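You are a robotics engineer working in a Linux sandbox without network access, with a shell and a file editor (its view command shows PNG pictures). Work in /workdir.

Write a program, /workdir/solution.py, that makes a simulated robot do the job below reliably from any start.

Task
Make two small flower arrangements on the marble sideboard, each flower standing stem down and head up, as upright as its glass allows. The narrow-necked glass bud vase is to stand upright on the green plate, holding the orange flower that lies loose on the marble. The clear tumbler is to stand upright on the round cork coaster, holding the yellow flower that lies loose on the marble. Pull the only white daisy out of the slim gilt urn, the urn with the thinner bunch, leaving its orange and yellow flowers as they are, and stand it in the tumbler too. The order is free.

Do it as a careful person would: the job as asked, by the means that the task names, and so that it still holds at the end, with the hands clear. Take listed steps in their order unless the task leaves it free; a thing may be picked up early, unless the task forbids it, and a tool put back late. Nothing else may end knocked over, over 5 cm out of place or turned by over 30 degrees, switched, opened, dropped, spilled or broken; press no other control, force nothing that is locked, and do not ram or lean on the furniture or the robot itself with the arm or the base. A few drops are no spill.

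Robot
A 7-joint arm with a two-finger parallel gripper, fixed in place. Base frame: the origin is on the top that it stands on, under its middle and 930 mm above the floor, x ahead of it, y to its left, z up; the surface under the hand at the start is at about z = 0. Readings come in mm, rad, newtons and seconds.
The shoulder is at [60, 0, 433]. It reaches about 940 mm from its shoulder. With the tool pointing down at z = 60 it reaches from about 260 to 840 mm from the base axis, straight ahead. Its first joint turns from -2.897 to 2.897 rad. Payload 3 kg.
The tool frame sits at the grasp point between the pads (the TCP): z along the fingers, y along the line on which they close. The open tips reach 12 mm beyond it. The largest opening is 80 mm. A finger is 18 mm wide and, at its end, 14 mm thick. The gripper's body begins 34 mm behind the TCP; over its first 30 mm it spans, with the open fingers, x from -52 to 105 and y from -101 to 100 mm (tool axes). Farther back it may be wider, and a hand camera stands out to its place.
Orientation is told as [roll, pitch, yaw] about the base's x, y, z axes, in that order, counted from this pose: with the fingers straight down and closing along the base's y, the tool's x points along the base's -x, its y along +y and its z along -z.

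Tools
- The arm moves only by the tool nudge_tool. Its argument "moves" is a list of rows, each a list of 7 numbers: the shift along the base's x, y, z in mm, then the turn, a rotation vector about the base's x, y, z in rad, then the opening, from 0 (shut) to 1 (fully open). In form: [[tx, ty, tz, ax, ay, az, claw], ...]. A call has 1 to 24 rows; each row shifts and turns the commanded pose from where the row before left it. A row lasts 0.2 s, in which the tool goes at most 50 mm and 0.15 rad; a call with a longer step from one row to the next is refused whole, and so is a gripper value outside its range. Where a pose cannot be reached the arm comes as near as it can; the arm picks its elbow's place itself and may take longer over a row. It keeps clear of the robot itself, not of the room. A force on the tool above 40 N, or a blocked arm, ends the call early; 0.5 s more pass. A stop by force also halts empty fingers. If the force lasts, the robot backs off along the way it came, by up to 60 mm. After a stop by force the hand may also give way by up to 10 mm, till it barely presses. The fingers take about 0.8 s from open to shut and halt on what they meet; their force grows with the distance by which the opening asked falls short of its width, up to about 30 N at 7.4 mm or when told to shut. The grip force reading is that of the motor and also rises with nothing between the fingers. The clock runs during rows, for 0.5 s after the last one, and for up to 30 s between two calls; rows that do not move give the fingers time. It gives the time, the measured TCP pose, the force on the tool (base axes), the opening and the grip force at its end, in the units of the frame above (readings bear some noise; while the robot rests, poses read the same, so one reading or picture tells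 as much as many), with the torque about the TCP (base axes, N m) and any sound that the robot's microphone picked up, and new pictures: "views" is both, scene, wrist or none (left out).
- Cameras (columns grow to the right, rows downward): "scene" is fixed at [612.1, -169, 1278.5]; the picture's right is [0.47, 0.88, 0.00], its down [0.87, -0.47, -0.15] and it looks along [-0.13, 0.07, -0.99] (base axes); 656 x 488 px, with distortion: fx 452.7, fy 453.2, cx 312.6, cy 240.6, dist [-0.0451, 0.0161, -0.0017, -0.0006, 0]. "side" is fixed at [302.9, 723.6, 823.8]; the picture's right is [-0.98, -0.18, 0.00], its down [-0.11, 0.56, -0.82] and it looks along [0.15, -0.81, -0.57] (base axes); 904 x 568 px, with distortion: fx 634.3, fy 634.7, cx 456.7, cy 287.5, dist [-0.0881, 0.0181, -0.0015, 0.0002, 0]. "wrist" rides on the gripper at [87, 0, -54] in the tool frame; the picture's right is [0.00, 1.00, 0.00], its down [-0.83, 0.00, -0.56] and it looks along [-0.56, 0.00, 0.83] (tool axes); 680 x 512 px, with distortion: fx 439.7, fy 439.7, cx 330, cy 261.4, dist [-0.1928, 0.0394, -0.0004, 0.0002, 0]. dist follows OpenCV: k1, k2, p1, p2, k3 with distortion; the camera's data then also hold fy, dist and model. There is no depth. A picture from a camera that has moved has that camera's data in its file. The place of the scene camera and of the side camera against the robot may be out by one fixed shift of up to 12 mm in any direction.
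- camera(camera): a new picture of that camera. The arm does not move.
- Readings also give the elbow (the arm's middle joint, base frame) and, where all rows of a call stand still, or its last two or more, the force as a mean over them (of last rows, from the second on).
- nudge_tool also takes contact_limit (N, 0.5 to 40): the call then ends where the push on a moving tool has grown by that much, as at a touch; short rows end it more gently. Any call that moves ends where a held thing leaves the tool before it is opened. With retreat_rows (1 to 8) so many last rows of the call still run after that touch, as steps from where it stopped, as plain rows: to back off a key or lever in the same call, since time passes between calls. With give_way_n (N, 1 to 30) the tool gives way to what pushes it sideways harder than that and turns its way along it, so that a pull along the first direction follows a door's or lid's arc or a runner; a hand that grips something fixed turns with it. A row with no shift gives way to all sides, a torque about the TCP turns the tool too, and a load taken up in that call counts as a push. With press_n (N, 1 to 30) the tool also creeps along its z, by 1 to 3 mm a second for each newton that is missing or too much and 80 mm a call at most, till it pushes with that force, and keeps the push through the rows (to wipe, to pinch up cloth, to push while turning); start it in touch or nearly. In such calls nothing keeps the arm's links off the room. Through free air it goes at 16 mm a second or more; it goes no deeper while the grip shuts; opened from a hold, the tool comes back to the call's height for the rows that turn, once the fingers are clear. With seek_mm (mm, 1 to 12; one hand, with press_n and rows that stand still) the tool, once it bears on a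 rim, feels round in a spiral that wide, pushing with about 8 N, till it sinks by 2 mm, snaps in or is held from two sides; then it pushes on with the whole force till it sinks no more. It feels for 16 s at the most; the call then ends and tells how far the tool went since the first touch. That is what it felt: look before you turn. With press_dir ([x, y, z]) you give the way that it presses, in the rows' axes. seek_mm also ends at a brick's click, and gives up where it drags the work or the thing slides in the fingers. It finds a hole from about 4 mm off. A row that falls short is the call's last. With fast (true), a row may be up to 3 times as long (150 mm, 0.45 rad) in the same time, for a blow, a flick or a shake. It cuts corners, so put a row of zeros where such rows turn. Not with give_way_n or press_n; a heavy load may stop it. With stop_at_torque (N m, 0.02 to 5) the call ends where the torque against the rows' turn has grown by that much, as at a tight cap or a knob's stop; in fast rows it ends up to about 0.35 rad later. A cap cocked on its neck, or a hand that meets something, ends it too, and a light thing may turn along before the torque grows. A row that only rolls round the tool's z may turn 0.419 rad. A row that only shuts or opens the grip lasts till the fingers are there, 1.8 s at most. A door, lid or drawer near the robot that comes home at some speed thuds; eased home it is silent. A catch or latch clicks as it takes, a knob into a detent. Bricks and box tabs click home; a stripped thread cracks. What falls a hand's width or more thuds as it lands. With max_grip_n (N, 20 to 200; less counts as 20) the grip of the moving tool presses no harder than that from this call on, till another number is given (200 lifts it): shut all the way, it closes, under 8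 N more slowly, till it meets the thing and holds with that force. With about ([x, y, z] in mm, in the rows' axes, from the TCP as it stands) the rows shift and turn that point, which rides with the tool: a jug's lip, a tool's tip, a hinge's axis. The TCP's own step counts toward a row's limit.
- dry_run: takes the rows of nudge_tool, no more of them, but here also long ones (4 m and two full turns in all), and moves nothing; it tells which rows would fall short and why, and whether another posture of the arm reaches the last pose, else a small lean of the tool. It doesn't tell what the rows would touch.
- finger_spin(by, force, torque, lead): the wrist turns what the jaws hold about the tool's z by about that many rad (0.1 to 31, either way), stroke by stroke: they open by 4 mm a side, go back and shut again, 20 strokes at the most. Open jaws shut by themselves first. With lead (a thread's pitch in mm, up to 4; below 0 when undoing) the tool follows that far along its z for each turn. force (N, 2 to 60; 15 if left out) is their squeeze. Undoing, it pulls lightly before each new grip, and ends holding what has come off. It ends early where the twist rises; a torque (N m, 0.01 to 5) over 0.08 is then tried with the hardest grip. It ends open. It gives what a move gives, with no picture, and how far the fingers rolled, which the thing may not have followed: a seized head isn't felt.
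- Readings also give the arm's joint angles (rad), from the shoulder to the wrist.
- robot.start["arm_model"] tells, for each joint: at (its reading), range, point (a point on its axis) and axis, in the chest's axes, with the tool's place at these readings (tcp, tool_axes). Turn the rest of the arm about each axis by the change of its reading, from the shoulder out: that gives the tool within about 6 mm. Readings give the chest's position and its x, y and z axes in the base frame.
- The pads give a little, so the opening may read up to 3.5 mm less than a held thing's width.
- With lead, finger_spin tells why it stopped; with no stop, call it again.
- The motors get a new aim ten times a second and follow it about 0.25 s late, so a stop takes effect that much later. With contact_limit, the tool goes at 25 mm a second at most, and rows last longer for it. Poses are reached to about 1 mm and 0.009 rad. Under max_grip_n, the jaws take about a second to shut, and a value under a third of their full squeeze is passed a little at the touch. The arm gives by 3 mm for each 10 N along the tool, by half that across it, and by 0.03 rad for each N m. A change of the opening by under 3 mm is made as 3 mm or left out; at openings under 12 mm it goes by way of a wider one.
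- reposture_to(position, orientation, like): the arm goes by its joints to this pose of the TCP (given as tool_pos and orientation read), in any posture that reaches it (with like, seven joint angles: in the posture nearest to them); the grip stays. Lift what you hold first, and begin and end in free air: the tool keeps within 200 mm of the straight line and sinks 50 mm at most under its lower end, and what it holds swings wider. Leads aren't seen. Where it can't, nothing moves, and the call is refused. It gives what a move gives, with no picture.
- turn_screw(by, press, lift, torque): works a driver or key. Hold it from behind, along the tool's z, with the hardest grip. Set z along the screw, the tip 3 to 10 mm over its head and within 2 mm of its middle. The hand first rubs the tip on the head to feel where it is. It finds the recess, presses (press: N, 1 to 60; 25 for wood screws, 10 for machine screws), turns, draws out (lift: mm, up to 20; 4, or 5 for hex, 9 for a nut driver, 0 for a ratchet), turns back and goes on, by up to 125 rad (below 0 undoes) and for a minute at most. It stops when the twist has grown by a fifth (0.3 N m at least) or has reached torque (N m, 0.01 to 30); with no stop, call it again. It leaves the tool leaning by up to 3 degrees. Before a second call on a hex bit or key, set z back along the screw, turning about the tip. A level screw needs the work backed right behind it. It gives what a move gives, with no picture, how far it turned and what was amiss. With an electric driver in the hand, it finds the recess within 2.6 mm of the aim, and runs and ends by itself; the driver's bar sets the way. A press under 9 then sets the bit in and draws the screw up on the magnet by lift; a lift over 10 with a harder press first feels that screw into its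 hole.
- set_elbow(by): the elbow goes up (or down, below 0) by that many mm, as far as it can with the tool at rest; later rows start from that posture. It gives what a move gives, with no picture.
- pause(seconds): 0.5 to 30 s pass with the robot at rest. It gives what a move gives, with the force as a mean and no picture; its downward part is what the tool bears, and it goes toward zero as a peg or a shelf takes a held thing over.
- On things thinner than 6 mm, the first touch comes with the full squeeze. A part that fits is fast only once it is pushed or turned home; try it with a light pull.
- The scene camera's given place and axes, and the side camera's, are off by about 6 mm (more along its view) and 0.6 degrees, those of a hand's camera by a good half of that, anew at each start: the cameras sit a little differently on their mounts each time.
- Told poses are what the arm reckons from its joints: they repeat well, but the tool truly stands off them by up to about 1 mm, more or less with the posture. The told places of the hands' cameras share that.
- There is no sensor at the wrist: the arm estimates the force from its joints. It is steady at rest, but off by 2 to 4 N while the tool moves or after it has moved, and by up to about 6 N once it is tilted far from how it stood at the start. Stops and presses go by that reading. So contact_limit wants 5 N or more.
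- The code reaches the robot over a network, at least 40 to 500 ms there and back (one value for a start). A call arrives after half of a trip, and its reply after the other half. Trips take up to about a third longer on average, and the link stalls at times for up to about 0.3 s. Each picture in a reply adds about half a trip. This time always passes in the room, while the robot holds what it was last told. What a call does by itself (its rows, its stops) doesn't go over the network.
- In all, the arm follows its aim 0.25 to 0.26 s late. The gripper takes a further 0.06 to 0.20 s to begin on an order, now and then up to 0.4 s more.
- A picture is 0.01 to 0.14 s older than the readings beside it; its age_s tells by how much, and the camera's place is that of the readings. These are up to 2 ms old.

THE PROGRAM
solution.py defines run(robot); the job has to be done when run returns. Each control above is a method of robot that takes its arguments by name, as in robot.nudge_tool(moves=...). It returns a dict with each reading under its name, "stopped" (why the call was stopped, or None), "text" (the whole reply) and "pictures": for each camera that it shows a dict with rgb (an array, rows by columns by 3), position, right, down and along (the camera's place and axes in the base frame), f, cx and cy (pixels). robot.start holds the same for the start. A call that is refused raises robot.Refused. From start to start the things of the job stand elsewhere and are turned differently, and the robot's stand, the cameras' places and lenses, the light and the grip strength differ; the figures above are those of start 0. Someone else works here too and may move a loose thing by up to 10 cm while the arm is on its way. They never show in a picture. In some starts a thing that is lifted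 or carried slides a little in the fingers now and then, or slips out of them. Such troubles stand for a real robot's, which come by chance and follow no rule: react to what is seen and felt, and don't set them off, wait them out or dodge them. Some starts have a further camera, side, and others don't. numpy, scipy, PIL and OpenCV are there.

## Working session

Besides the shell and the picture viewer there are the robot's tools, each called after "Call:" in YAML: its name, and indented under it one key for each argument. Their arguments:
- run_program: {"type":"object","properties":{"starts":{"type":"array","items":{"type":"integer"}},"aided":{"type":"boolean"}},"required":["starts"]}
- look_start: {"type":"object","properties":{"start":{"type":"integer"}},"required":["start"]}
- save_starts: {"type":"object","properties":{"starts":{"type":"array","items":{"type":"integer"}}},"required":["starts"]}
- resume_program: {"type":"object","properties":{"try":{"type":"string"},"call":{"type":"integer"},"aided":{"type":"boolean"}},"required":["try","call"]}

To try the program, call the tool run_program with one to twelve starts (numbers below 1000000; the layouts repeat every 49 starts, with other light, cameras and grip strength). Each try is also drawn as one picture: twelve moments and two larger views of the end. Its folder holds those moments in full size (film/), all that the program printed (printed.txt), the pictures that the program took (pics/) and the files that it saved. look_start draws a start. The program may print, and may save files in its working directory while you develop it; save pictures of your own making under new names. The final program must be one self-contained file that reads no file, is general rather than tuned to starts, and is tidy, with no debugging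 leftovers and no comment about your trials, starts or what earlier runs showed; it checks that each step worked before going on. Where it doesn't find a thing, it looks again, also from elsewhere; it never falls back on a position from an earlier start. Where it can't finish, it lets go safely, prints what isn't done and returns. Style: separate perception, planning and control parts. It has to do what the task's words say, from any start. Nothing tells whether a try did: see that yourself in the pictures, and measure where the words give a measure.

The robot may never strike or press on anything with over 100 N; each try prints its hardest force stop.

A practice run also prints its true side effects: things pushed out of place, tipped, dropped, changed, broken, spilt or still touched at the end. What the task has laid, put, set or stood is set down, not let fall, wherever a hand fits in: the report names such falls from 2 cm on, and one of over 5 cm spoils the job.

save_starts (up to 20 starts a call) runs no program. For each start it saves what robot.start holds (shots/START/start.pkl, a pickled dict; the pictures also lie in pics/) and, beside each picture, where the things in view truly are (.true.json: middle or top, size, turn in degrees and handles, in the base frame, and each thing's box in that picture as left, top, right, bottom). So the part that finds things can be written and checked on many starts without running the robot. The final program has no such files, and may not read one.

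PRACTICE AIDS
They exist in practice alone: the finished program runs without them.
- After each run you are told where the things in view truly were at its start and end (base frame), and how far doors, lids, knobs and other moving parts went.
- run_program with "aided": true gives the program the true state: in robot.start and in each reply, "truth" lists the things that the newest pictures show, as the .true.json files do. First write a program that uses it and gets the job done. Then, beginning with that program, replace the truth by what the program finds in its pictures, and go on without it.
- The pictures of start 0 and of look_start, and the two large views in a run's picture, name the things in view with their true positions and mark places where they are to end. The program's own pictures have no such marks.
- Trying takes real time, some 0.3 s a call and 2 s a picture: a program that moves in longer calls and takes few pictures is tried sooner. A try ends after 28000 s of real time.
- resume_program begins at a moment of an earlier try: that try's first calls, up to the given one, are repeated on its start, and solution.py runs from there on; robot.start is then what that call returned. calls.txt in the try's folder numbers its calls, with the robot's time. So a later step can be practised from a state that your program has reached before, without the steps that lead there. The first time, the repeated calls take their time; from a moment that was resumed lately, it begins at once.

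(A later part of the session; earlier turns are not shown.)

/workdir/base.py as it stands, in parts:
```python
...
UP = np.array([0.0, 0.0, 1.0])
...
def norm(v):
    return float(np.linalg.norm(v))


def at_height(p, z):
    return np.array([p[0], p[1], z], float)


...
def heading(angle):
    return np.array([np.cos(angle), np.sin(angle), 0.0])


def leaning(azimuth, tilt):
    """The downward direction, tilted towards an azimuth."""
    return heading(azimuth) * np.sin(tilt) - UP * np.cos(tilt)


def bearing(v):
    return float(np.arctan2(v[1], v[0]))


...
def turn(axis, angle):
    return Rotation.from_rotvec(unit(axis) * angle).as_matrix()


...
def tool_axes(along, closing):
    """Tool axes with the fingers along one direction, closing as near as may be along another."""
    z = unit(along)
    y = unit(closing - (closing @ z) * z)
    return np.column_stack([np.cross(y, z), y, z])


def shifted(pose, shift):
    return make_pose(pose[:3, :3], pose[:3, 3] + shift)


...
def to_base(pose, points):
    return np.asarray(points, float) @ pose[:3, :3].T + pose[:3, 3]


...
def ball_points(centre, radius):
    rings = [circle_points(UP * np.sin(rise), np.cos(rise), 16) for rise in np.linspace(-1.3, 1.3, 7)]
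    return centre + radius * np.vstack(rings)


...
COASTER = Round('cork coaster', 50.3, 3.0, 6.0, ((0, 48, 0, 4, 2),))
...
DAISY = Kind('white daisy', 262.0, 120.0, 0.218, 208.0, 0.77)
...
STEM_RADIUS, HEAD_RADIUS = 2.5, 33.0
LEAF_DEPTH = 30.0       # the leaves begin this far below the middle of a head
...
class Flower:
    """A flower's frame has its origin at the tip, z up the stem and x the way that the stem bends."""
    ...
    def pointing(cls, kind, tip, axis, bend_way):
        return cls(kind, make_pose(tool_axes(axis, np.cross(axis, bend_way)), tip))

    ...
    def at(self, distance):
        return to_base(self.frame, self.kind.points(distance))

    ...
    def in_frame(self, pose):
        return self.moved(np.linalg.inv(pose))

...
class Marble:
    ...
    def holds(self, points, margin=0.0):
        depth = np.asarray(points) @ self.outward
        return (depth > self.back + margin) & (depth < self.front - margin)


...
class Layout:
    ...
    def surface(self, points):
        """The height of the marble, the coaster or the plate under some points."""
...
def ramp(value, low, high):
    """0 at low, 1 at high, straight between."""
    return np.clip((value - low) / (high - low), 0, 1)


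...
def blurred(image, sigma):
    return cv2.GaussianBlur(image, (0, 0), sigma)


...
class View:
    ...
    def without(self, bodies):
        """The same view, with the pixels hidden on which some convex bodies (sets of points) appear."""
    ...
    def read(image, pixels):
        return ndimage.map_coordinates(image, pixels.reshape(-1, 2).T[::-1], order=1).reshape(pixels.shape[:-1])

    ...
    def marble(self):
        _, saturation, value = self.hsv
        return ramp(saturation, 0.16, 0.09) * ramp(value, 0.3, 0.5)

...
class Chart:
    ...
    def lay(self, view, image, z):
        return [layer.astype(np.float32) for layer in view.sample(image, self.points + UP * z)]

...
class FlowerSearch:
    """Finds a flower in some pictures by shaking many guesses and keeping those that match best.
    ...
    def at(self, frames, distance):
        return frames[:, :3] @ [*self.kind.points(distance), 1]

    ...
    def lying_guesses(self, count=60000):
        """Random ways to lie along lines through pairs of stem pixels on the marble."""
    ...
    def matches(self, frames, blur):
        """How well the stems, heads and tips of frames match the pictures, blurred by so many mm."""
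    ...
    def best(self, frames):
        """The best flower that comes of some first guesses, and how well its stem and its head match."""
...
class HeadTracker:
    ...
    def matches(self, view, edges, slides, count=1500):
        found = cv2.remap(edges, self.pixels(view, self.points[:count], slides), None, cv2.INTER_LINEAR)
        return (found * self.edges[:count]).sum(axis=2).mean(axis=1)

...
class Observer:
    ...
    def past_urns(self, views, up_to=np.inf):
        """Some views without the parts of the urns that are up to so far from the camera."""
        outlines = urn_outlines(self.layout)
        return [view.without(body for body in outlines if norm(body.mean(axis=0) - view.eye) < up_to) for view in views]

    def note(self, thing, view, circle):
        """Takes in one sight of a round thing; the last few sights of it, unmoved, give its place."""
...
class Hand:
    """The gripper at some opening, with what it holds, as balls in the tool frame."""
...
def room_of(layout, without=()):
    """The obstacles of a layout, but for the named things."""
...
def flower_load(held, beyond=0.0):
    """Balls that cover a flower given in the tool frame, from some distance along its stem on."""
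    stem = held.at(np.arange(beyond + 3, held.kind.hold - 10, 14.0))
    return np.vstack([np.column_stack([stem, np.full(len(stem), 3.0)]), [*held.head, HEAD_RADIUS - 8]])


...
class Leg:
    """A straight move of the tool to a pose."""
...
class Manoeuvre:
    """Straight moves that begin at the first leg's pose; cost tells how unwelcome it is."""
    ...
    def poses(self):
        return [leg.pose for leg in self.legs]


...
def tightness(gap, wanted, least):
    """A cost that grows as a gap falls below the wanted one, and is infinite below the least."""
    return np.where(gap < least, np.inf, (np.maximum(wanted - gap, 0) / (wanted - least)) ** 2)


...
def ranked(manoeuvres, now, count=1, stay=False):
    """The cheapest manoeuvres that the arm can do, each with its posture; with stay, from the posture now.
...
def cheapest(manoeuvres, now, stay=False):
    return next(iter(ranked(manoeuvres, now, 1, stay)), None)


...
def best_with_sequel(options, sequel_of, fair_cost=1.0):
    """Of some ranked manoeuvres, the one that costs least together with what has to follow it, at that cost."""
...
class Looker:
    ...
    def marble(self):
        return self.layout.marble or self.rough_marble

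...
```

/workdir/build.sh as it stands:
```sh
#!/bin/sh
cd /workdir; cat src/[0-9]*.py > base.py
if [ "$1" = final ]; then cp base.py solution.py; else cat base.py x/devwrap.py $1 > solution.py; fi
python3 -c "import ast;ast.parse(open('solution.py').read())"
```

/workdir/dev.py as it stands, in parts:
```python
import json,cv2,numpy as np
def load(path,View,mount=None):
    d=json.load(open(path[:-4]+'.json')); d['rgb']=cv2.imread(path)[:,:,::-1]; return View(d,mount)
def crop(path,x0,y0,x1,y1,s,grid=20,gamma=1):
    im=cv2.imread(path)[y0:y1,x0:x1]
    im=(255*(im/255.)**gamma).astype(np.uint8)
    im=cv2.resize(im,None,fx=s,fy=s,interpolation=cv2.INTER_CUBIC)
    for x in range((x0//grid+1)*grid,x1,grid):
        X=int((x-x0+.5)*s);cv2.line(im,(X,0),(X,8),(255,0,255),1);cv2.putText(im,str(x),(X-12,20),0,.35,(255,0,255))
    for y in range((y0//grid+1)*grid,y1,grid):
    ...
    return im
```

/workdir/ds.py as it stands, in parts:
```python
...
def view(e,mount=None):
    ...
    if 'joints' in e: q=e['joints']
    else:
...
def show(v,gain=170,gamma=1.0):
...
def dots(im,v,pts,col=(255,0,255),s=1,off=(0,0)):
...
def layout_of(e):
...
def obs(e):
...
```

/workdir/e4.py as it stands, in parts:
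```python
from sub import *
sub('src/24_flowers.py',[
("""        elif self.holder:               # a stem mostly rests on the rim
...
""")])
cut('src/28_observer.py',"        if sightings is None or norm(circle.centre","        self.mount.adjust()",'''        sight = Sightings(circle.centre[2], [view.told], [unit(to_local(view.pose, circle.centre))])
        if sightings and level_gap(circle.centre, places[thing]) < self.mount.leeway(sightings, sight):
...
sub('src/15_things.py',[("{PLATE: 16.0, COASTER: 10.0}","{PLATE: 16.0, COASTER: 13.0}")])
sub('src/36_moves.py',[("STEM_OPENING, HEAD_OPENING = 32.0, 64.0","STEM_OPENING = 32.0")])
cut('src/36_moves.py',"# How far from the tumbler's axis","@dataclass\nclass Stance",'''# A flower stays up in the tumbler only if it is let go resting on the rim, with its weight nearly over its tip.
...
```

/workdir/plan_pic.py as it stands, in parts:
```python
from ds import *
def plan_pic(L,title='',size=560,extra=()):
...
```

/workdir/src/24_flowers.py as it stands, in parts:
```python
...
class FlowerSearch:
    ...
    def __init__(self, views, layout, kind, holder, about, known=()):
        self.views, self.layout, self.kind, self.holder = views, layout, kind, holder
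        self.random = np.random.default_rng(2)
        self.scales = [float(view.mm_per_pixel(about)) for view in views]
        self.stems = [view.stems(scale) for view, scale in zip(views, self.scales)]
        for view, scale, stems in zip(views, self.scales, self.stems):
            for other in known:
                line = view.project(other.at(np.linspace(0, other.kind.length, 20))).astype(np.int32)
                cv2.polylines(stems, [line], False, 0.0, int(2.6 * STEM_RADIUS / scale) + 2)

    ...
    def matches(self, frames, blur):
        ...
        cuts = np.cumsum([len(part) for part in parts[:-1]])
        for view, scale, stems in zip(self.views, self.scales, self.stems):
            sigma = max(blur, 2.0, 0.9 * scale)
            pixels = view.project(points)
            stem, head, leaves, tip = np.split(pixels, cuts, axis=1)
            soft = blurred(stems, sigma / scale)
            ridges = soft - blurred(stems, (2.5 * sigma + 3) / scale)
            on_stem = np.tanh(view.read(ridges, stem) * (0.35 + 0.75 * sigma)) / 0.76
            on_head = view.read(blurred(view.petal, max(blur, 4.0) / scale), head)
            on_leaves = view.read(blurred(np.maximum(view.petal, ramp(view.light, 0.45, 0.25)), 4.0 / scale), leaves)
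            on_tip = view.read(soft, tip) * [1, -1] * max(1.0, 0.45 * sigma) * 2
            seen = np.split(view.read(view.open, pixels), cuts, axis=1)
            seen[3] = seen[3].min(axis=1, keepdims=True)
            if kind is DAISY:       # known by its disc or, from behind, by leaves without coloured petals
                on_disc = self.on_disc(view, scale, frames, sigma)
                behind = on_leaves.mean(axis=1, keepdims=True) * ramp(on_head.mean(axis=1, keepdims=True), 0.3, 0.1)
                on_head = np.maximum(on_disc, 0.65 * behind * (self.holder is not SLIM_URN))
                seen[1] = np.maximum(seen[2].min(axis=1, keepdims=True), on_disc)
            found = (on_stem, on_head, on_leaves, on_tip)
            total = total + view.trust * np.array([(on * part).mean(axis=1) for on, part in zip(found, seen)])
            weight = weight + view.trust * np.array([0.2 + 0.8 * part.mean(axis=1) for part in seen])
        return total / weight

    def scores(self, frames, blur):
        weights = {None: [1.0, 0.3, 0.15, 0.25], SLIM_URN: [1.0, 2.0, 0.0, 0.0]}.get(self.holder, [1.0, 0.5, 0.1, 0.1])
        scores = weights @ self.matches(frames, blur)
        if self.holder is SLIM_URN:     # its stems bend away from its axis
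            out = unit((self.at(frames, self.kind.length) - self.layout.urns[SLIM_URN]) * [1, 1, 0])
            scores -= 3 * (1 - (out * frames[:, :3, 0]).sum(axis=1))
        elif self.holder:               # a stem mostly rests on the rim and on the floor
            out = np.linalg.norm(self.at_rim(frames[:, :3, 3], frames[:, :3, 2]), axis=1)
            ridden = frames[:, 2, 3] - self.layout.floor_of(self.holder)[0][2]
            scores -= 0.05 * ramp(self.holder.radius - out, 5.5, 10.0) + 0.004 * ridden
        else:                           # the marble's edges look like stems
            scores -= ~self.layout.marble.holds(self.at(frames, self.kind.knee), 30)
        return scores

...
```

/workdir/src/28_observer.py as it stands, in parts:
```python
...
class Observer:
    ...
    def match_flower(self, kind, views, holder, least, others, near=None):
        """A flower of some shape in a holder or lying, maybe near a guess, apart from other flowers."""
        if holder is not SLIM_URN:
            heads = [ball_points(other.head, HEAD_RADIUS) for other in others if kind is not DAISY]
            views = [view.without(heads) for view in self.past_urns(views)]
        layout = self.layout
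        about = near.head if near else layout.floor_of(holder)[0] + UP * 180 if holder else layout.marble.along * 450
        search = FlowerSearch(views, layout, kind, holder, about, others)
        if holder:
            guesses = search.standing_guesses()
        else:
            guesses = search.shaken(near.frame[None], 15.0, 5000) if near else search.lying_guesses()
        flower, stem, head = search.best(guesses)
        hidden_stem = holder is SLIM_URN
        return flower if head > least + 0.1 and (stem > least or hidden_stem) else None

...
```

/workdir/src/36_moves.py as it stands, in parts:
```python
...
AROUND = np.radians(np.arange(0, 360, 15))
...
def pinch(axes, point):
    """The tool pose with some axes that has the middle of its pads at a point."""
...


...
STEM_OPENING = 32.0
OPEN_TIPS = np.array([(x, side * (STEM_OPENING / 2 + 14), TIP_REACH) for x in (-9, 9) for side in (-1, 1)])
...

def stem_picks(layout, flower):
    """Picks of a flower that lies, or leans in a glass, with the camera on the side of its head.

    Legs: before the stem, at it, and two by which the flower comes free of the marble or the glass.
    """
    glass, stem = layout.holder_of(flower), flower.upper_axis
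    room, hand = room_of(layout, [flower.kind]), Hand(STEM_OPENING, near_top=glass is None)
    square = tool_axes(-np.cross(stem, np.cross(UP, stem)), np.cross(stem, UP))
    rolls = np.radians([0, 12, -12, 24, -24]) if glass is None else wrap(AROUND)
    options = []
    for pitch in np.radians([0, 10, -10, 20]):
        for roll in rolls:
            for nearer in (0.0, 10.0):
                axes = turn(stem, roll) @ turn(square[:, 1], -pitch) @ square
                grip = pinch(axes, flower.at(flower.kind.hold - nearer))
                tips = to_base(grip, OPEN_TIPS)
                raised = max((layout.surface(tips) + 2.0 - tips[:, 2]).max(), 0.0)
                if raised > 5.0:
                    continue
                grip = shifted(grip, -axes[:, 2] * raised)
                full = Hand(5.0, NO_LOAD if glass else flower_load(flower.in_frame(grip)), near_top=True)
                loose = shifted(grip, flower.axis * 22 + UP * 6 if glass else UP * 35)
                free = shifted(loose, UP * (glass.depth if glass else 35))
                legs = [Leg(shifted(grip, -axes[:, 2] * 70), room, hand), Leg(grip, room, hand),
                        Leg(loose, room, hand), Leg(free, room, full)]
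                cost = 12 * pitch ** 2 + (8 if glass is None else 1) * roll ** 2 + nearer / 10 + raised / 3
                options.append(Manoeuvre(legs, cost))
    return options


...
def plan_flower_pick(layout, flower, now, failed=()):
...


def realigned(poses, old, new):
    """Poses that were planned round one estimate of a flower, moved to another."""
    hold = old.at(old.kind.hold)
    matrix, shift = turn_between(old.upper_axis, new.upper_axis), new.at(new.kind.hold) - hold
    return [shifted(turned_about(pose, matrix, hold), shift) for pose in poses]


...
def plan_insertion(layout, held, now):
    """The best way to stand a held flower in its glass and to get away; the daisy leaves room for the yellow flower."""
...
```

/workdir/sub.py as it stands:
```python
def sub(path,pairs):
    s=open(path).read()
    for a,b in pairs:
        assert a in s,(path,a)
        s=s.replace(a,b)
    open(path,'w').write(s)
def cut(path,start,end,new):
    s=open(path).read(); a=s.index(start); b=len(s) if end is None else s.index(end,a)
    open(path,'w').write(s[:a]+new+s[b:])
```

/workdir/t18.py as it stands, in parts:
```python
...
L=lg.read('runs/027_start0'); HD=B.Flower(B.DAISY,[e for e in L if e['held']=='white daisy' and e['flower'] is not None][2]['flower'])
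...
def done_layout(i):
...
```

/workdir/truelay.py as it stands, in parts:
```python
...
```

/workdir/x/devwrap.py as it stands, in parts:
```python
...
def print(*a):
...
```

View /workdir/v.png

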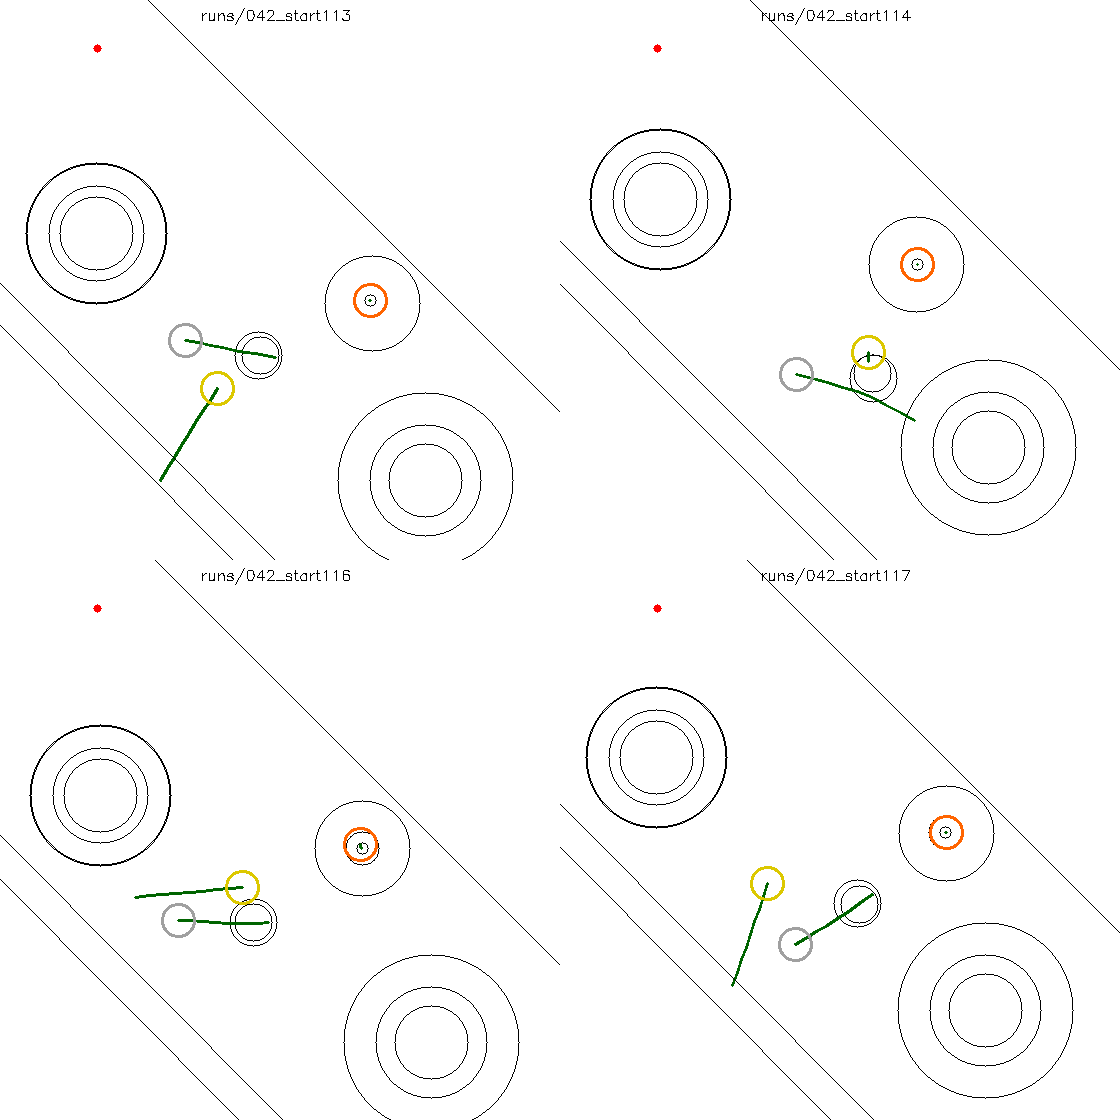

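View /workdir/v2.png

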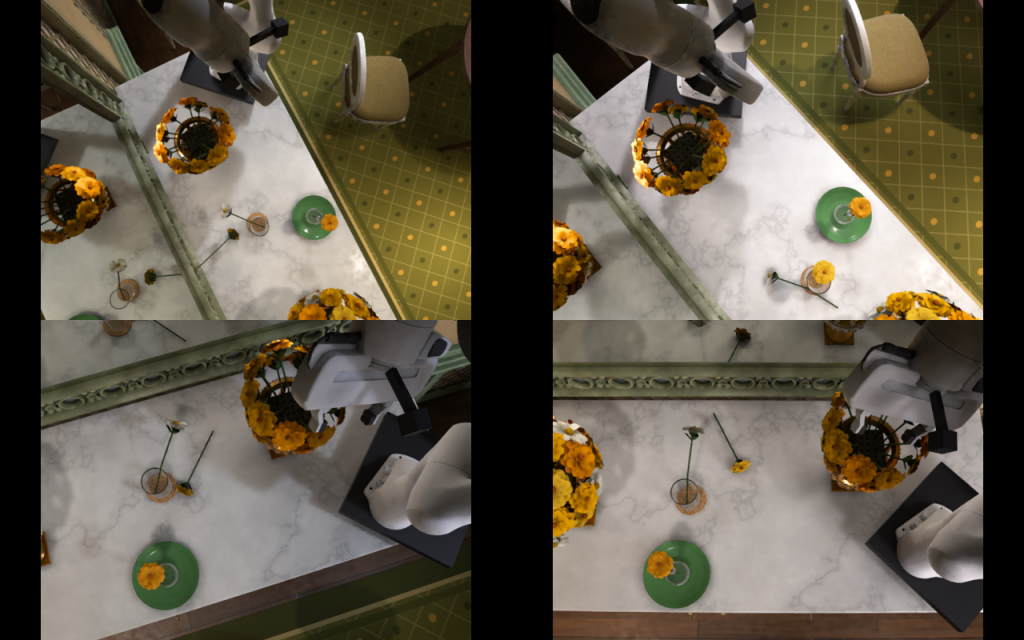

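```bash
cd /workdir && cp -r src src_042 && cat src/10_geometry.py | sed -n 1,75p; cat src/40_control.py; cat t18.py
```

```text
# =============================================================================
# Geometry (mm and rad, base frame; a pose is a 4 x 4 matrix)
# =============================================================================

UP = np.array([0.0, 0.0, 1.0])
TOOL_DOWN = np.diag([-1.0, 1.0, -1.0])
CLOSING = np.array([0.0, 1.0, 0.0])     # the line on which the fingers close, in the tool frame


def unit(v):
    v = np.asarray(v, float)
    return v / np.maximum(np.linalg.norm(v, axis=-1, keepdims=True), 1e-12)


def norm(v):
    return float(np.linalg.norm(v))


def at_height(p, z):
    return np.array([p[0], p[1], z], float)


def level_gap(a, b):
    return float(np.hypot(a[0] - b[0], a[1] - b[1]))


def heading(angle):
    return np.array([np.cos(angle), np.sin(angle), 0.0])


def leaning(azimuth, tilt):
    """The downward direction, tilted towards an azimuth."""
    return heading(azimuth) * np.sin(tilt) - UP * np.cos(tilt)


def bearing(v):
    return float(np.arctan2(v[1], v[0]))


def wrap(angle):
    return (angle + np.pi) % (2 * np.pi) - np.pi


def angle_between(a, b):
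    return float(np.arccos(np.clip(unit(a) @ unit(b), -1, 1)))


def turn(axis, angle):
    return Rotation.from_rotvec(unit(axis) * angle).as_matrix()


def turn_between(a, b):
    """The shortest turn that takes direction a to direction b."""
    return turn(np.cross(a, b), angle_between(a, b))


def rotvec(matrix):
    return Rotation.from_matrix(matrix).as_rotvec()


def make_pose(axes, position):
    pose = np.eye(4)
    pose[:3, :3] = axes
    pose[:3, 3] = position
    return pose


def tool_axes(along, closing):
    """Tool axes with the fingers along one direction, closing as near as may be along another."""
    z = unit(along)
    y = unit(closing - (closing @ z) * z)
    return np.column_stack([np.cross(y, z), y, z])


def shifted(pose, shift):
# =============================================================================
# Control: the robot's calls
# =============================================================================

TOUCH_FORCE, BUMP_FORCE = 6.0, 9.0
EMPTY_OPENING = 0.5


class Setback(Exception):
    """A step did not go as planned."""


class Arm:
    """Moves the tool and keeps the newest readings."""

    def __init__(self, robot):
        self.robot = robot
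        self.reading = robot.start
        self.asked_opening = FULL_OPENING

    @property
    def pose(self):
        axes = Rotation.from_euler('xyz', self.reading['orientation']).as_matrix() @ TOOL_DOWN
        return make_pose(axes, self.reading['tool_pos'])

    @property
    def joints(self):
        return np.array(self.reading['joint angles'], float)

    @property
    def opening(self):
        return float(self.reading['opening'])

    @property
    def grips(self):
        return self.asked_opening == 0 and self.opening > EMPTY_OPENING

    def send(self, steps, views='none', **limits):
        """Runs steps (shift and turn) as rows, and tells why they stopped early, if they did."""
        rows = [[float(v) for v in step] + [self.asked_opening / FULL_OPENING] for step in steps]
        for first in range(0, len(rows), 24):
            self.reading = self.robot.nudge_tool(moves=rows[first:first + 24], views=views, **limits)
            if self.reading['stopped']:
                return self.reading['stopped']
        return None

    def glide(self, poses, step=25.0, contact=None):
        """Moves straight from pose to pose; with contact, a push of so many newtons ends the move."""
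        steps, before = [], self.pose
        for goal in poses:
            for pose in poses_between(before, goal, step, min(step / 250, 0.14)):
                steps.append([*(pose[:3, 3] - before[:3, 3]), *rotvec(pose[:3, :3] @ before[:3, :3].T)])
                before = pose
        return self.send(steps, **({} if contact is None else {'contact_limit': contact}))

    def move(self, poses, step=25.0, contact=None):
        """Like glide, where nothing should end the move early."""
        stop = self.glide(poses, step, contact)
        if stop:
            raise Setback(f'a move ended early ({stop})')

    def touch(self, pose, step=2.5):
        """Moves towards a pose, and tells whether something was met on the way."""
        return bool(self.glide([pose], step, TOUCH_FORCE))

    def set_opening(self, opening):
        if opening != self.asked_opening:
            self.asked_opening = opening
            self.send(np.zeros((3, 6)))

    def hop(self, joints):
        pose = tool_pose(joints)
        angles = Rotation.from_matrix(pose[:3, :3] @ TOOL_DOWN).as_euler('xyz')
        try:
            self.reading = self.robot.reposture_to(position=pose[:3, 3].tolist(), orientation=angles.tolist(),
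                                                   like=joints.tolist())
        except self.robot.Refused:
            return self.glide([tool_pose(q) for q in np.linspace(self.joints, joints, 7)[1:]], 40.0)
        return self.reading['stopped']

    def travel(self, way):
        """Follows a way by the joints; if something stops the arm, it goes back to where it last was free."""
        for joints in short_hops(way):
            before = self.joints
            if stop := self.hop(joints):
                self.hop(before)
                raise Setback(f'a move ended early ({stop})')

    def picture(self, camera):
        self.send(np.zeros((1, 6)), views=camera)
        return self.reading['pictures'][camera]


from ds import *
import sys
L=lg.read('runs/027_start0'); HD=B.Flower(B.DAISY,[e for e in L if e['held']=='white daisy' and e['flower'] is not None][2]['flower'])
now=[e for e in L if e['held']=='white daisy'][2]['joints']
def done_layout(i):
    lay=true_layout(B,i)[0]
    for g,s in B.SUPPORT.items(): lay.places[g]=lay.places[s]+B.UP*s.floor
    lay.flowers.pop(B.DAISY,None); return lay
if __name__=='__main__':
  for i in eval(sys.argv[1]):
    lay=done_layout(i); c=lay.places[B.TUMBLER]; a0=B.bearing(c); t=time.time(); D=lambda v: np.degrees(B.wrap(B.bearing(v)-a0))
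    p=B.plan_insertion(lay,HD,now); s=f'{i} r {np.hypot(*c[:2]):.0f} t {time.time()-t:.1f} '
    if p:
        s+='D %.1f az %.0f '%(p.cost,D(p.note.out)); lay.flowers[B.DAISY]=p.note.flower
        k=B.plan_flower_pick(lay,lay.flowers[B.YELLOW],now); s+='pick %s '%(k and round(k.cost,1)); lay.flowers.pop(B.YELLOW)
        q=B.plan_insertion(lay,B.AS_PICKED,p.joints)
        if q:
            s+='Y %.1f az %.0f fing %.0f '%(q.cost,D(q.note.out),np.degrees(B.wrap(B.bearing(q.poses[-1][:3,2])-B.bearing(q.note.out)))); lay.flowers[B.YELLOW]=q.note.flower
        else: s+='Y NONE '
        k=B.plan_flower_pick(lay,lay.flowers[B.ORANGE],now); s+='pick %s '%(k and round(k.cost,1)); lay.flowers.pop(B.ORANGE)
        o=B.plan_insertion(lay,B.Flower(B.ORANGE,B.AS_PICKED.frame),now); s+='O %s'%(o and round(o.cost,1))
    else: s+='D NONE'
    print(s,flush=True)
```

```bash
cd /workdir && cat > e1.py <<'E'
from sub import sub
sub('src/36_moves.py',[
('''def stem_picks(layout, flower):''','''def shortfall(layout, grip):
    """How much higher a grip on a stem has to be for the open fingers to stay off what is under them."""
    tips = to_base(grip, OPEN_TIPS)
    return max((layout.surface(tips) + 2.0 - tips[:, 2]).max(), 0.0)


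def stem_picks(layout, flower):'''),
('''                tips = to_base(grip, OPEN_TIPS)
                raised = max((layout.surface(tips) + 2.0 - tips[:, 2]).max(), 0.0)
                if raised > 5.0:
''','''                if (raised := shortfall(layout, grip)) > 5.0:
'''),
('''def realigned(poses, old, new):''','''def tugs(layout, flower):
    """Grips anywhere on the stem of a lying flower, only good for dragging it. Legs: before the stem, at it."""
    room, hand, options = room_of(layout, [flower.kind]), Hand(STEM_OPENING, near_top=True), []
    pitches, rolls = np.radians([0, 20, -20, 40, -40]), np.radians([0, 10, -10])
    for distance, pitch, roll, way in product(np.linspace(25, flower.kind.hold, 7), pitches, rolls, (0, np.pi)):
        azimuth = bearing(flower.at(distance + 5) - flower.at(distance)) + way
        axes = turn(heading(azimuth), roll) @ tool_axes(leaning(azimuth, pitch), heading(azimuth - np.pi / 2))
        grip = pinch(axes, flower.at(distance))
        if (raised := shortfall(layout, grip)) < 9.0:
            legs = [Leg(shifted(grip, UP * raised - axes[:, 2] * back), room, hand) for back in (70.0, 0.0)]
            options.append(Manoeuvre(legs, pitch ** 2 + raised / 6))
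    return options


def drags(layout, flower, grip):
    """Ways to drag a flower to where there is room above it. Legs: at the grip, come loose, there, the hand risen."""
    room, options = room_of(layout, [flower.kind, COASTER]), []
    full, empty = Hand(5.0, flower_load(flower.in_frame(grip)), True), Hand(STEM_OPENING, near_top=True)
    for azimuth, length in product(AROUND, (70.0, 130.0, 200.0, 280.0)):
        way = heading(azimuth)
        tip, hold, head = flower.at([0.0, flower.kind.hold, flower.kind.length]) + way * length
        if layout.marble.holds([tip, head], 60).all() and norm(hold) < 750:
            gap = room.distance([hold + UP * 100, head + UP * 100, hold + UP * 250]).min()
            loose, there = (shifted(grip, way * stretch + UP * 3) for stretch in (20.0, length))
            legs = [Leg(grip, room, Hand(5.0, near_top=True)), Leg(loose, room, Hand(5.0, near_top=True)),
                    Leg(there, room, full), Leg(shifted(there, -there[:3, 2] * 70), room, empty)]
            options.append(Manoeuvre(legs, length / 200 + 12 * float(tightness(gap, 190.0, 70.0))))
    return options


def plan_drag(layout, flower, now):
    """A tug on a flower that lies where it can't be picked; its note is the drag that follows."""
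    def drag(tug):
        tug.note = cheapest(drags(layout, flower, tug.poses[-1]), tug.last_joints, stay=True)
        return tug.note
    return best_with_sequel(ranked(tugs(layout, flower), now, 12), drag)


def realigned(poses, old, new):'''),
])
E
python e1.py && ./build.sh && cat > t41.py <<'E'
from plan_pic import *
from t18 import done_layout,HD,now
import sys
rng=np.random.default_rng(int(sys.argv[1])); ims=[]; res=[]
def lying(kind,mid,az):
    chord=B.heading(az)*np.cos(.09)+B.UP*np.sin(.09); f=B.Flower.pointing(kind,B.at_height(mid-B.heading(az)*111,2.5),chord,B.heading(az+np.pi/2)); return f
def attempt(lay,f):
    s=''
    for k in range(3):
        lay.flowers[f.kind]=f; t=time.time()
        p=B.plan_flower_pick(lay,f,now)
        if p: return s+f'pick {p.cost:.1f}',True
        t=time.time(); d=B.plan_drag(lay,f,now)
        if not d: return s+f'NONE tugs {len(B.ranked(B.tugs(lay,f),now,12))} t {time.time()-t:.1f}',False
        sh=(d.note.poses[2]-d.note.poses[0])[:3,3]*[1,1,0]; s+=f'drag {d.cost:.1f} {B.norm(sh):.0f} t {time.time()-t:.1f}; '
        f=B.Flower(f.kind,B.shifted(f.frame,sh))
    return s+'LOOP',False
if sys.argv[2]=='real':
    for r,name in [('runs/042_start113','yellow flower'),('runs/042_start114','white daisy'),('runs/042_start116','yellow flower'),('runs/042_start117','yellow flower')]:
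        e=[e for e in lg.read(r) if name in e['flowers']][-1]; L=layout_of(e); f=[f for f in L.flowers.values() if f.kind.name==name][0]
        print(r,attempt(L,f))
else:
  for n in range(int(sys.argv[2])):
    i=int(rng.integers(49)); lay=done_layout(i); p=B.plan_insertion(lay,HD,now); lay.flowers[B.DAISY]=p.note.flower; lay.flowers.pop(B.YELLOW)
    while True:
        f=lying(B.YELLOW,lay.places[B.TUMBLER]+B.heading(rng.random()*6.3)*rng.uniform(50,300),rng.random()*6.3)
        load=B.flower_load(f); 
        if (B.room_of(lay,[B.COASTER]).distance(load[:,:3])-load[:,3]).min()>0 and lay.marble.holds([f.tip,f.head],20).all(): break
    s,ok=attempt(lay,f); print(i,s,flush=True); res.append((ok,s.startswith('pick')))
    if not ok: lay.flowers[B.YELLOW]=f; ims.append(plan_pic(lay,f'{i} {s}'[:40],400))
  print(np.mean(res,axis=0)*100)
  ims=(ims+[np.zeros((400,400,3),np.uint8)]*12)[:12]; cv2.imwrite('v.png',np.vstack([np.hstack(ims[k:k+4]) for k in (0,4,8)]))
E
python t41.py 0 real; python t41.py 1 50
```

```text
runs/042_start113 ('NONE tugs 0 t 0.3', False)
runs/042_start114 ('drag 12.2 70 t 0.2; pick 2.1', True)
runs/042_start116 ('NONE tugs 0 t 0.2', False)
runs/042_start117 ('drag 1.8 130 t 0.3; pick 0.2', True)
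23 pick 2.1
25 NONE tugs 0 t 0.3
22 pick 2.6
38 NONE tugs 0 t 0.2
0 NONE tugs 0 t 0.2
36 drag 12.7 70 t 0.3; pick 0.7
20 NONE tugs 0 t 0.1
25 NONE tugs 0 t 0.2
39 NONE tugs 0 t 0.1
12 NONE tugs 0 t 0.2
27 NONE tugs 12 t 0.8
39 NONE tugs 0 t 0.1
30 NONE tugs 0 t 0.1
13 pick 0.7
23 NONE tugs 3 t 0.2
32 pick 1.6
43 NONE tugs 0 t 0.1
10 NONE tugs 0 t 0.1
43 pick 4.5
42 NONE tugs 0 t 0.2
22 drag 10.2 130 t 0.4; pick 0.1
41 pick 1.8
19 pick 2.1
13 NONE tugs 4 t 0.2
34 drag 14.8 280 t 0.1; pick 4.2
37 drag 11.2 70 t 0.4; pick 0.2
13 NONE tugs 10 t 0.4
38 pick 3.3
34 pick 3.8
46 pick 6.1
10 NONE tugs 0 t 0.1
29 NONE tugs 0 t 0.1
22 pick 5.8
18 NONE tugs 0 t 0.1
27 NONE tugs 0 t 0.1
29 pick 0.5
26 pick 7.1
3 pick 4.4
48 NONE tugs 0 t 0.2
13 drag 13.1 70 t 0.4; NONE tugs 12 t 0.7
7 NONE tugs 0 t 0.3
4 drag 22.8 200 t 0.1; pick 0.8
1 NONE tugs 0 t 0.1
21 pick 1.2
18 NONE tugs 0 t 0.1
20 NONE tugs 0 t 0.0
36 pick 0.2
16 NONE tugs 0 t 0.0
43 NONE tugs 0 t 0.1
45 NONE tugs 2 t 0.1
[42. 32.]
```

View /workdir/v.png

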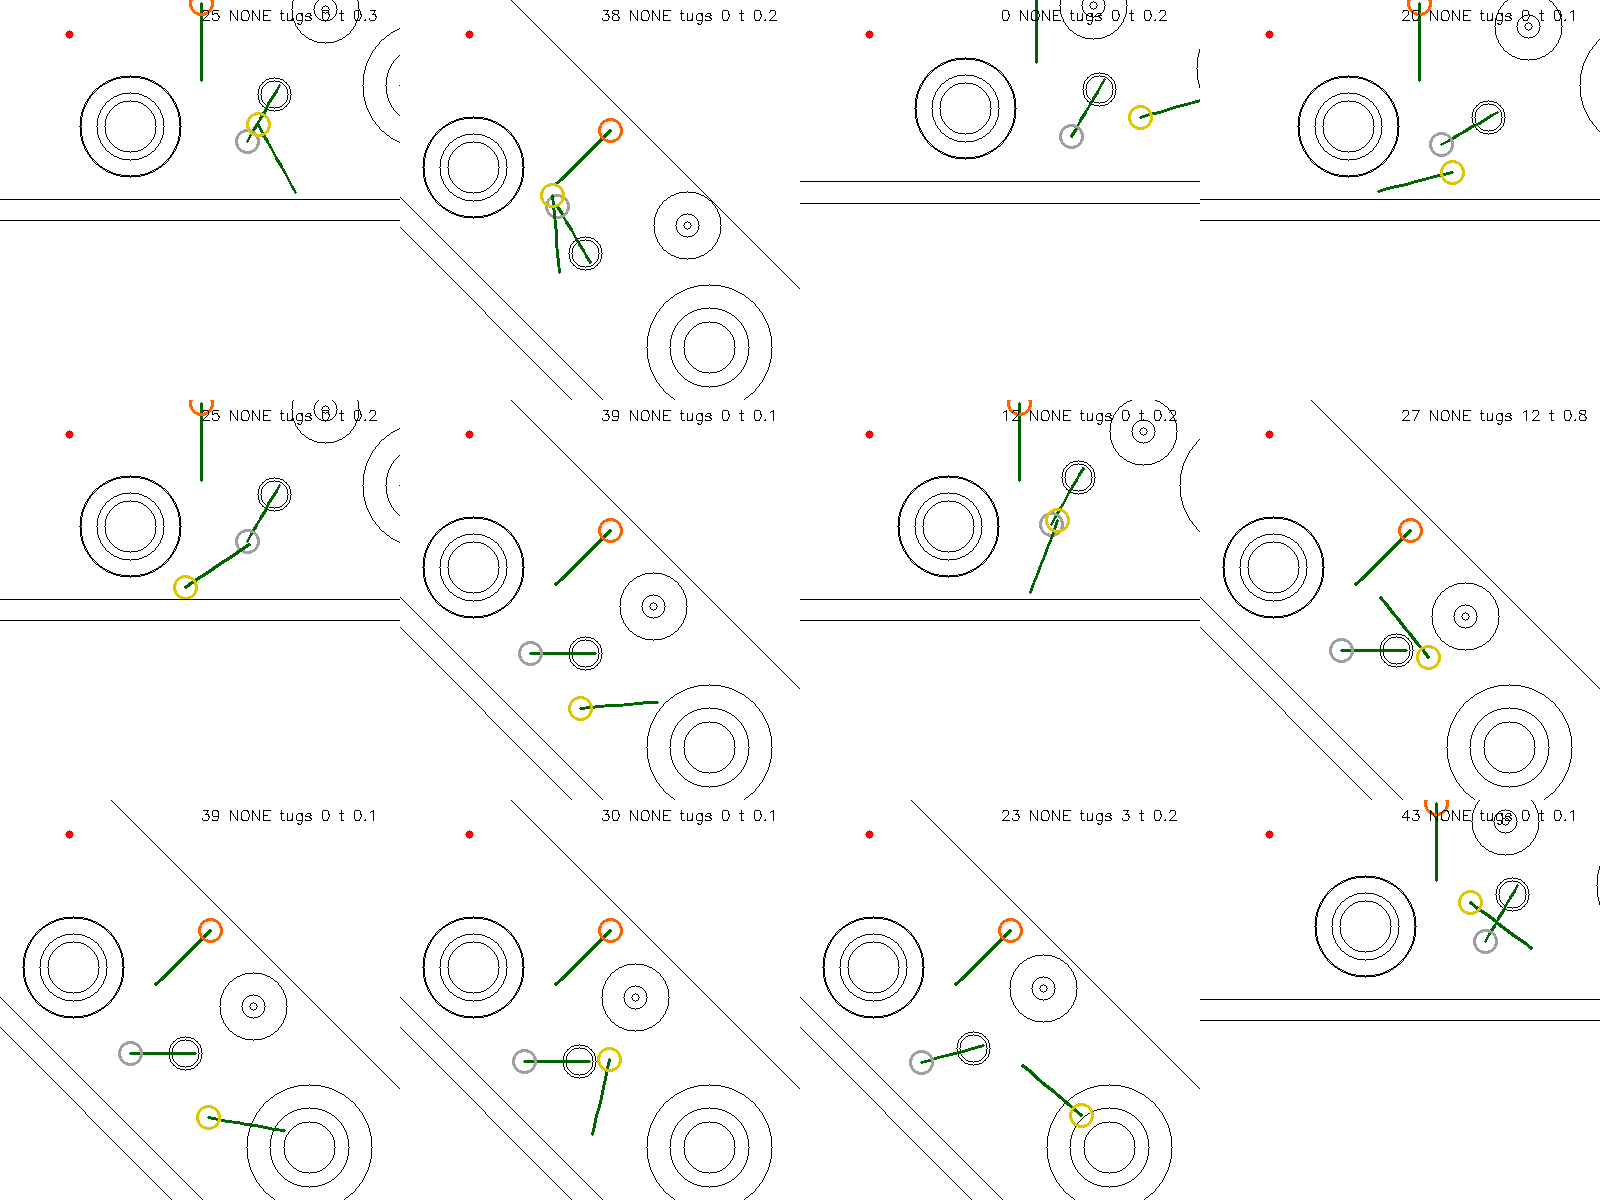

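```bash
cd /workdir && cp src/36_moves.py x/36_with_drag.py && cp src_042/36_moves.py src/36_moves.py && cat > t42.py <<'E'
from ds import *
import re
for r in sorted(glob.glob('runs/042_start*')):
    log=lg.read(r)
    for k,e in enumerate(log):
        if 'surveys<search' in e['label'] and k>5 and 'surveys<search' not in log[k-1]['label'] and 'white daisy' not in e['flowers'] and k+2<len(log):
            o=obs(log[k+2]); vs=[view(x,o.mount) for x in log[k:k+3]]
            tr=[t for x in log[k:k+3] for t in x['things'] if t['name']=='silk daisy']
            f=o.match_flower(B.DAISY,vs,None,B.FROM_AFAR,list(o.layout.flowers.values()))
            print(r,k,f and f.at(131),tr and tr[0].get('centre'),tr and tr[0].get('tilt'))
E
./build.sh; python t42.py
cat > e1.py <<'E'
from sub import sub
sub('src/28_observer.py',[
('''for other in others if kind is not DAISY]''','''for other in others if kind is not DAISY or not holder]'''),
])
sub('src/24_flowers.py',[
('''            on_head = view.read(blurred(view.petal, max(blur, 4.0) / scale), head)
''','''            petals = blurred(view.petal, max(blur, 4.0) / scale)
            on_head = view.read(petals, head)
'''),
('''                behind = on_leaves.mean(axis=1, keepdims=True) * ramp(on_head.mean(axis=1, keepdims=True), 0.3, 0.1)
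''','''                coloured = np.maximum(on_head.mean(axis=1), view.read(petals, leaves).mean(axis=1))
                behind = (on_leaves.mean(axis=1) * ramp(coloured, 0.3, 0.1))[:, None]
'''),
])
E
python e1.py; ./build.sh; echo; python t42.py
```

```text
runs/042_start112 28 [ 236.5 -274.8    4.8] [288.0, -771.0, 0.0] 78
runs/042_start114 27 [ 411.7 -706.9    6.5] [394.0, -726.0, 18.0] 88
runs/042_start115 32 [ 465.2 -152.7   20.2] [486.0, -160.0, 4.0] 81

runs/042_start112 28 [ 298.8 -211.    23.7] [288.0, -771.0, 0.0] 78
runs/042_start114 27 [ 411.7 -707.     6.5] [394.0, -726.0, 18.0] 88
runs/042_start115 32 [ 469.1 -153.8    4.6] [486.0, -160.0, 4.0] 81
```

```bash
cd /workdir && cat > t43.py <<'E'
from ds import *
r='runs/042_start112'; log=lg.read(r); k=28
o=obs(log[k+2]); vs=[view(x,o.mount) for x in log[k:k+3]]
print({k.name:(f.tip,f.head) for k,f in o.layout.flowers.items()})
others=list(o.layout.flowers.values())
f=o.match_flower(B.DAISY,vs,None,B.FROM_AFAR,others)
heads=[B.ball_points(x.head,33) for x in others]
vv=[v.without(heads) for v in o.past_urns(vs)]
s=B.FlowerSearch(vv,o.layout,B.DAISY,None,o.layout.marble.along*450,others)
np.set_printoptions(precision=2)
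print(f.tip,f.head,s.matches(f.frame[None],.5).T)
g=s.lying_guesses(); g=g[np.linalg.norm(s.at(g,131)[:,:2]-[288,-771],axis=1)<60]; print(len(g))
d,a,b=s.best(g); print(d.tip,d.head,s.matches(d.frame[None],.5).T)
ims=[]
for v in vv:
    im=show(v); im[v.open<.5]//=2
    for x,c in ((f,(255,0,255)),(d,(0,255,0)),*[(q,(255,0,0)) for q in others]): dots(im,v,x.at(np.linspace(0,x.kind.length,12)),c)
    ims.append(cv2.resize(im,(680,512)))
cv2.imwrite('v.png',np.vstack([np.hstack(ims[:2]),np.hstack([ims[2],ims[2]*0])]))
E
python t43.py
```

```text
{'yellow flower': (array([ 165.9, -332. ,    2.5]), array([ 323.3, -176.7,   22.5])), 'orange flower': (array([ 250.1, -416.2,    2.5]), array([ 407.7, -261.1,   22.5]))}
[ 208.45 -303.17    2.5 ] [ 400.01 -127.89   23.03] [[0.57 0.51 0.79 0.03]]
1100
[ 424.28 -783.68    2.5 ] [ 166.03 -756.36   22.5 ] [[0.57 0.37 0.58 0.18]]
```

View /workdir/v.png

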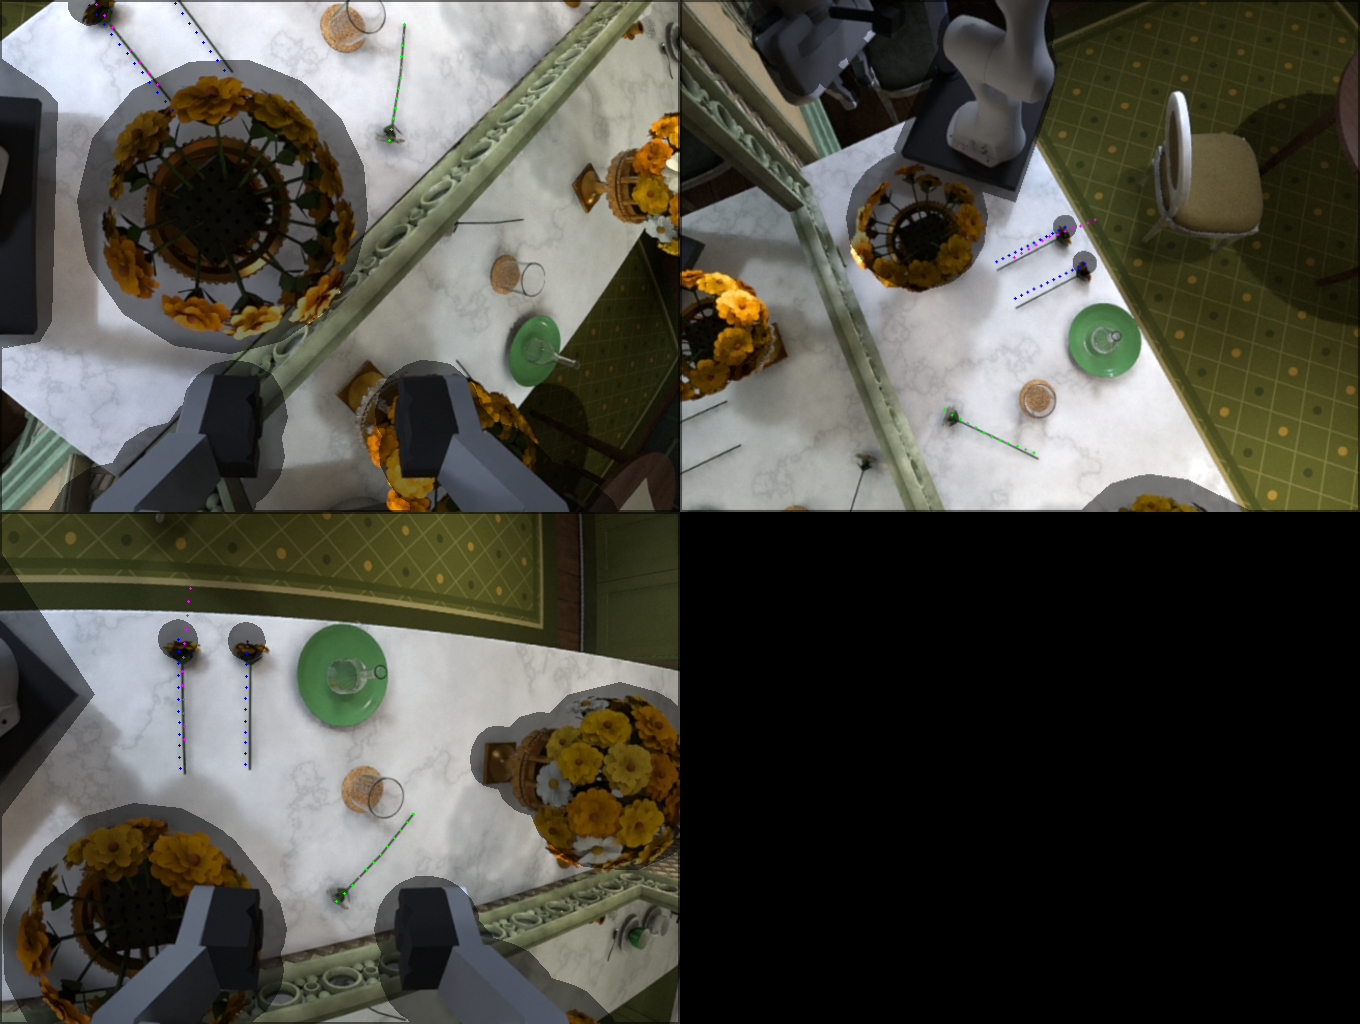

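```bash
cd /workdir && cat > e1.py <<'E'
from sub import sub
sub('src/24_flowers.py',[
('''        for view, scale, stems in zip(views, self.scales, self.stems):
            for other in known:''','''        blank = 2.6 * STEM_RADIUS if holder else 30.0     # the width in which known stems are left out
        for view, scale, stems in zip(views, self.scales, self.stems):
            for other in known:'''),
('''int(2.6 * STEM_RADIUS / scale) + 2)''','''int(blank / scale) + 2)'''),
('''            scores -= ~self.layout.marble.holds(self.at(frames, self.kind.knee), 30)
''','''            for distance, margin in ((self.kind.knee, 30), (self.kind.length - LEAF_DEPTH, 0)):
                scores -= ~self.layout.marble.holds(self.at(frames, distance), margin)
'''),
])
E
python e1.py; ./build.sh; python t42.py; ls t*.py | tr '\n' ' '; grep -l "survey" t*.py
```

```text
runs/042_start112 28 [ 293.8 -780.1    4.4] [288.0, -771.0, 0.0] 78
runs/042_start114 27 [ 411.8 -707.     6.4] [394.0, -726.0, 18.0] 88
runs/042_start115 32 None [486.0, -160.0, 4.0] 81
t.py t1.py t10.py t11.py t12.py t13.py t14.py t15.py t16.py t17.py t18.py t19.py t2.py t20.py t21.py t22.py t23.py t24.py t25.py t26.py t27.py t28.py t29.py t3.py t30.py t31.py t32.py t33.py t34.py t4.py t40.py t41.py t42.py t43.py t5.py t6.py t7.py t8.py t9.py tl.py truelay.py t22.py
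t42.py
```

```bash
cd /workdir && sed -i "s/r='runs\/042_start112'; log=lg.read(r); k=28/r='runs\/042_start115'; log=lg.read(r); k=32/; s/\[288,-771\]/[486,-160]/; s/^f=o.match_flower.*$//; s/^print(f.tip,f.head,s.matches/f=s.best(s.lying_guesses())[0]; print(f.tip,f.head,s.matches/" t43.py && python t43.py
```

```text
{'yellow flower': (array([ 359.5, -130.6,    2.5]), array([361.3,  90.5,  22.5])), 'orange flower': (array([ 479.9, -131.3,    2.5]), array([479.9,  89.8,  22.5]))}
[ 488.06 -287.09    2.5 ] [453.62 -30.74  33.14] [[0.28 0.05 0.08 0.26]]
815
[ 486.89 -287.35    2.5 ] [451.92 -30.08  23.09] [[0.3  0.03 0.05 0.27]]
```

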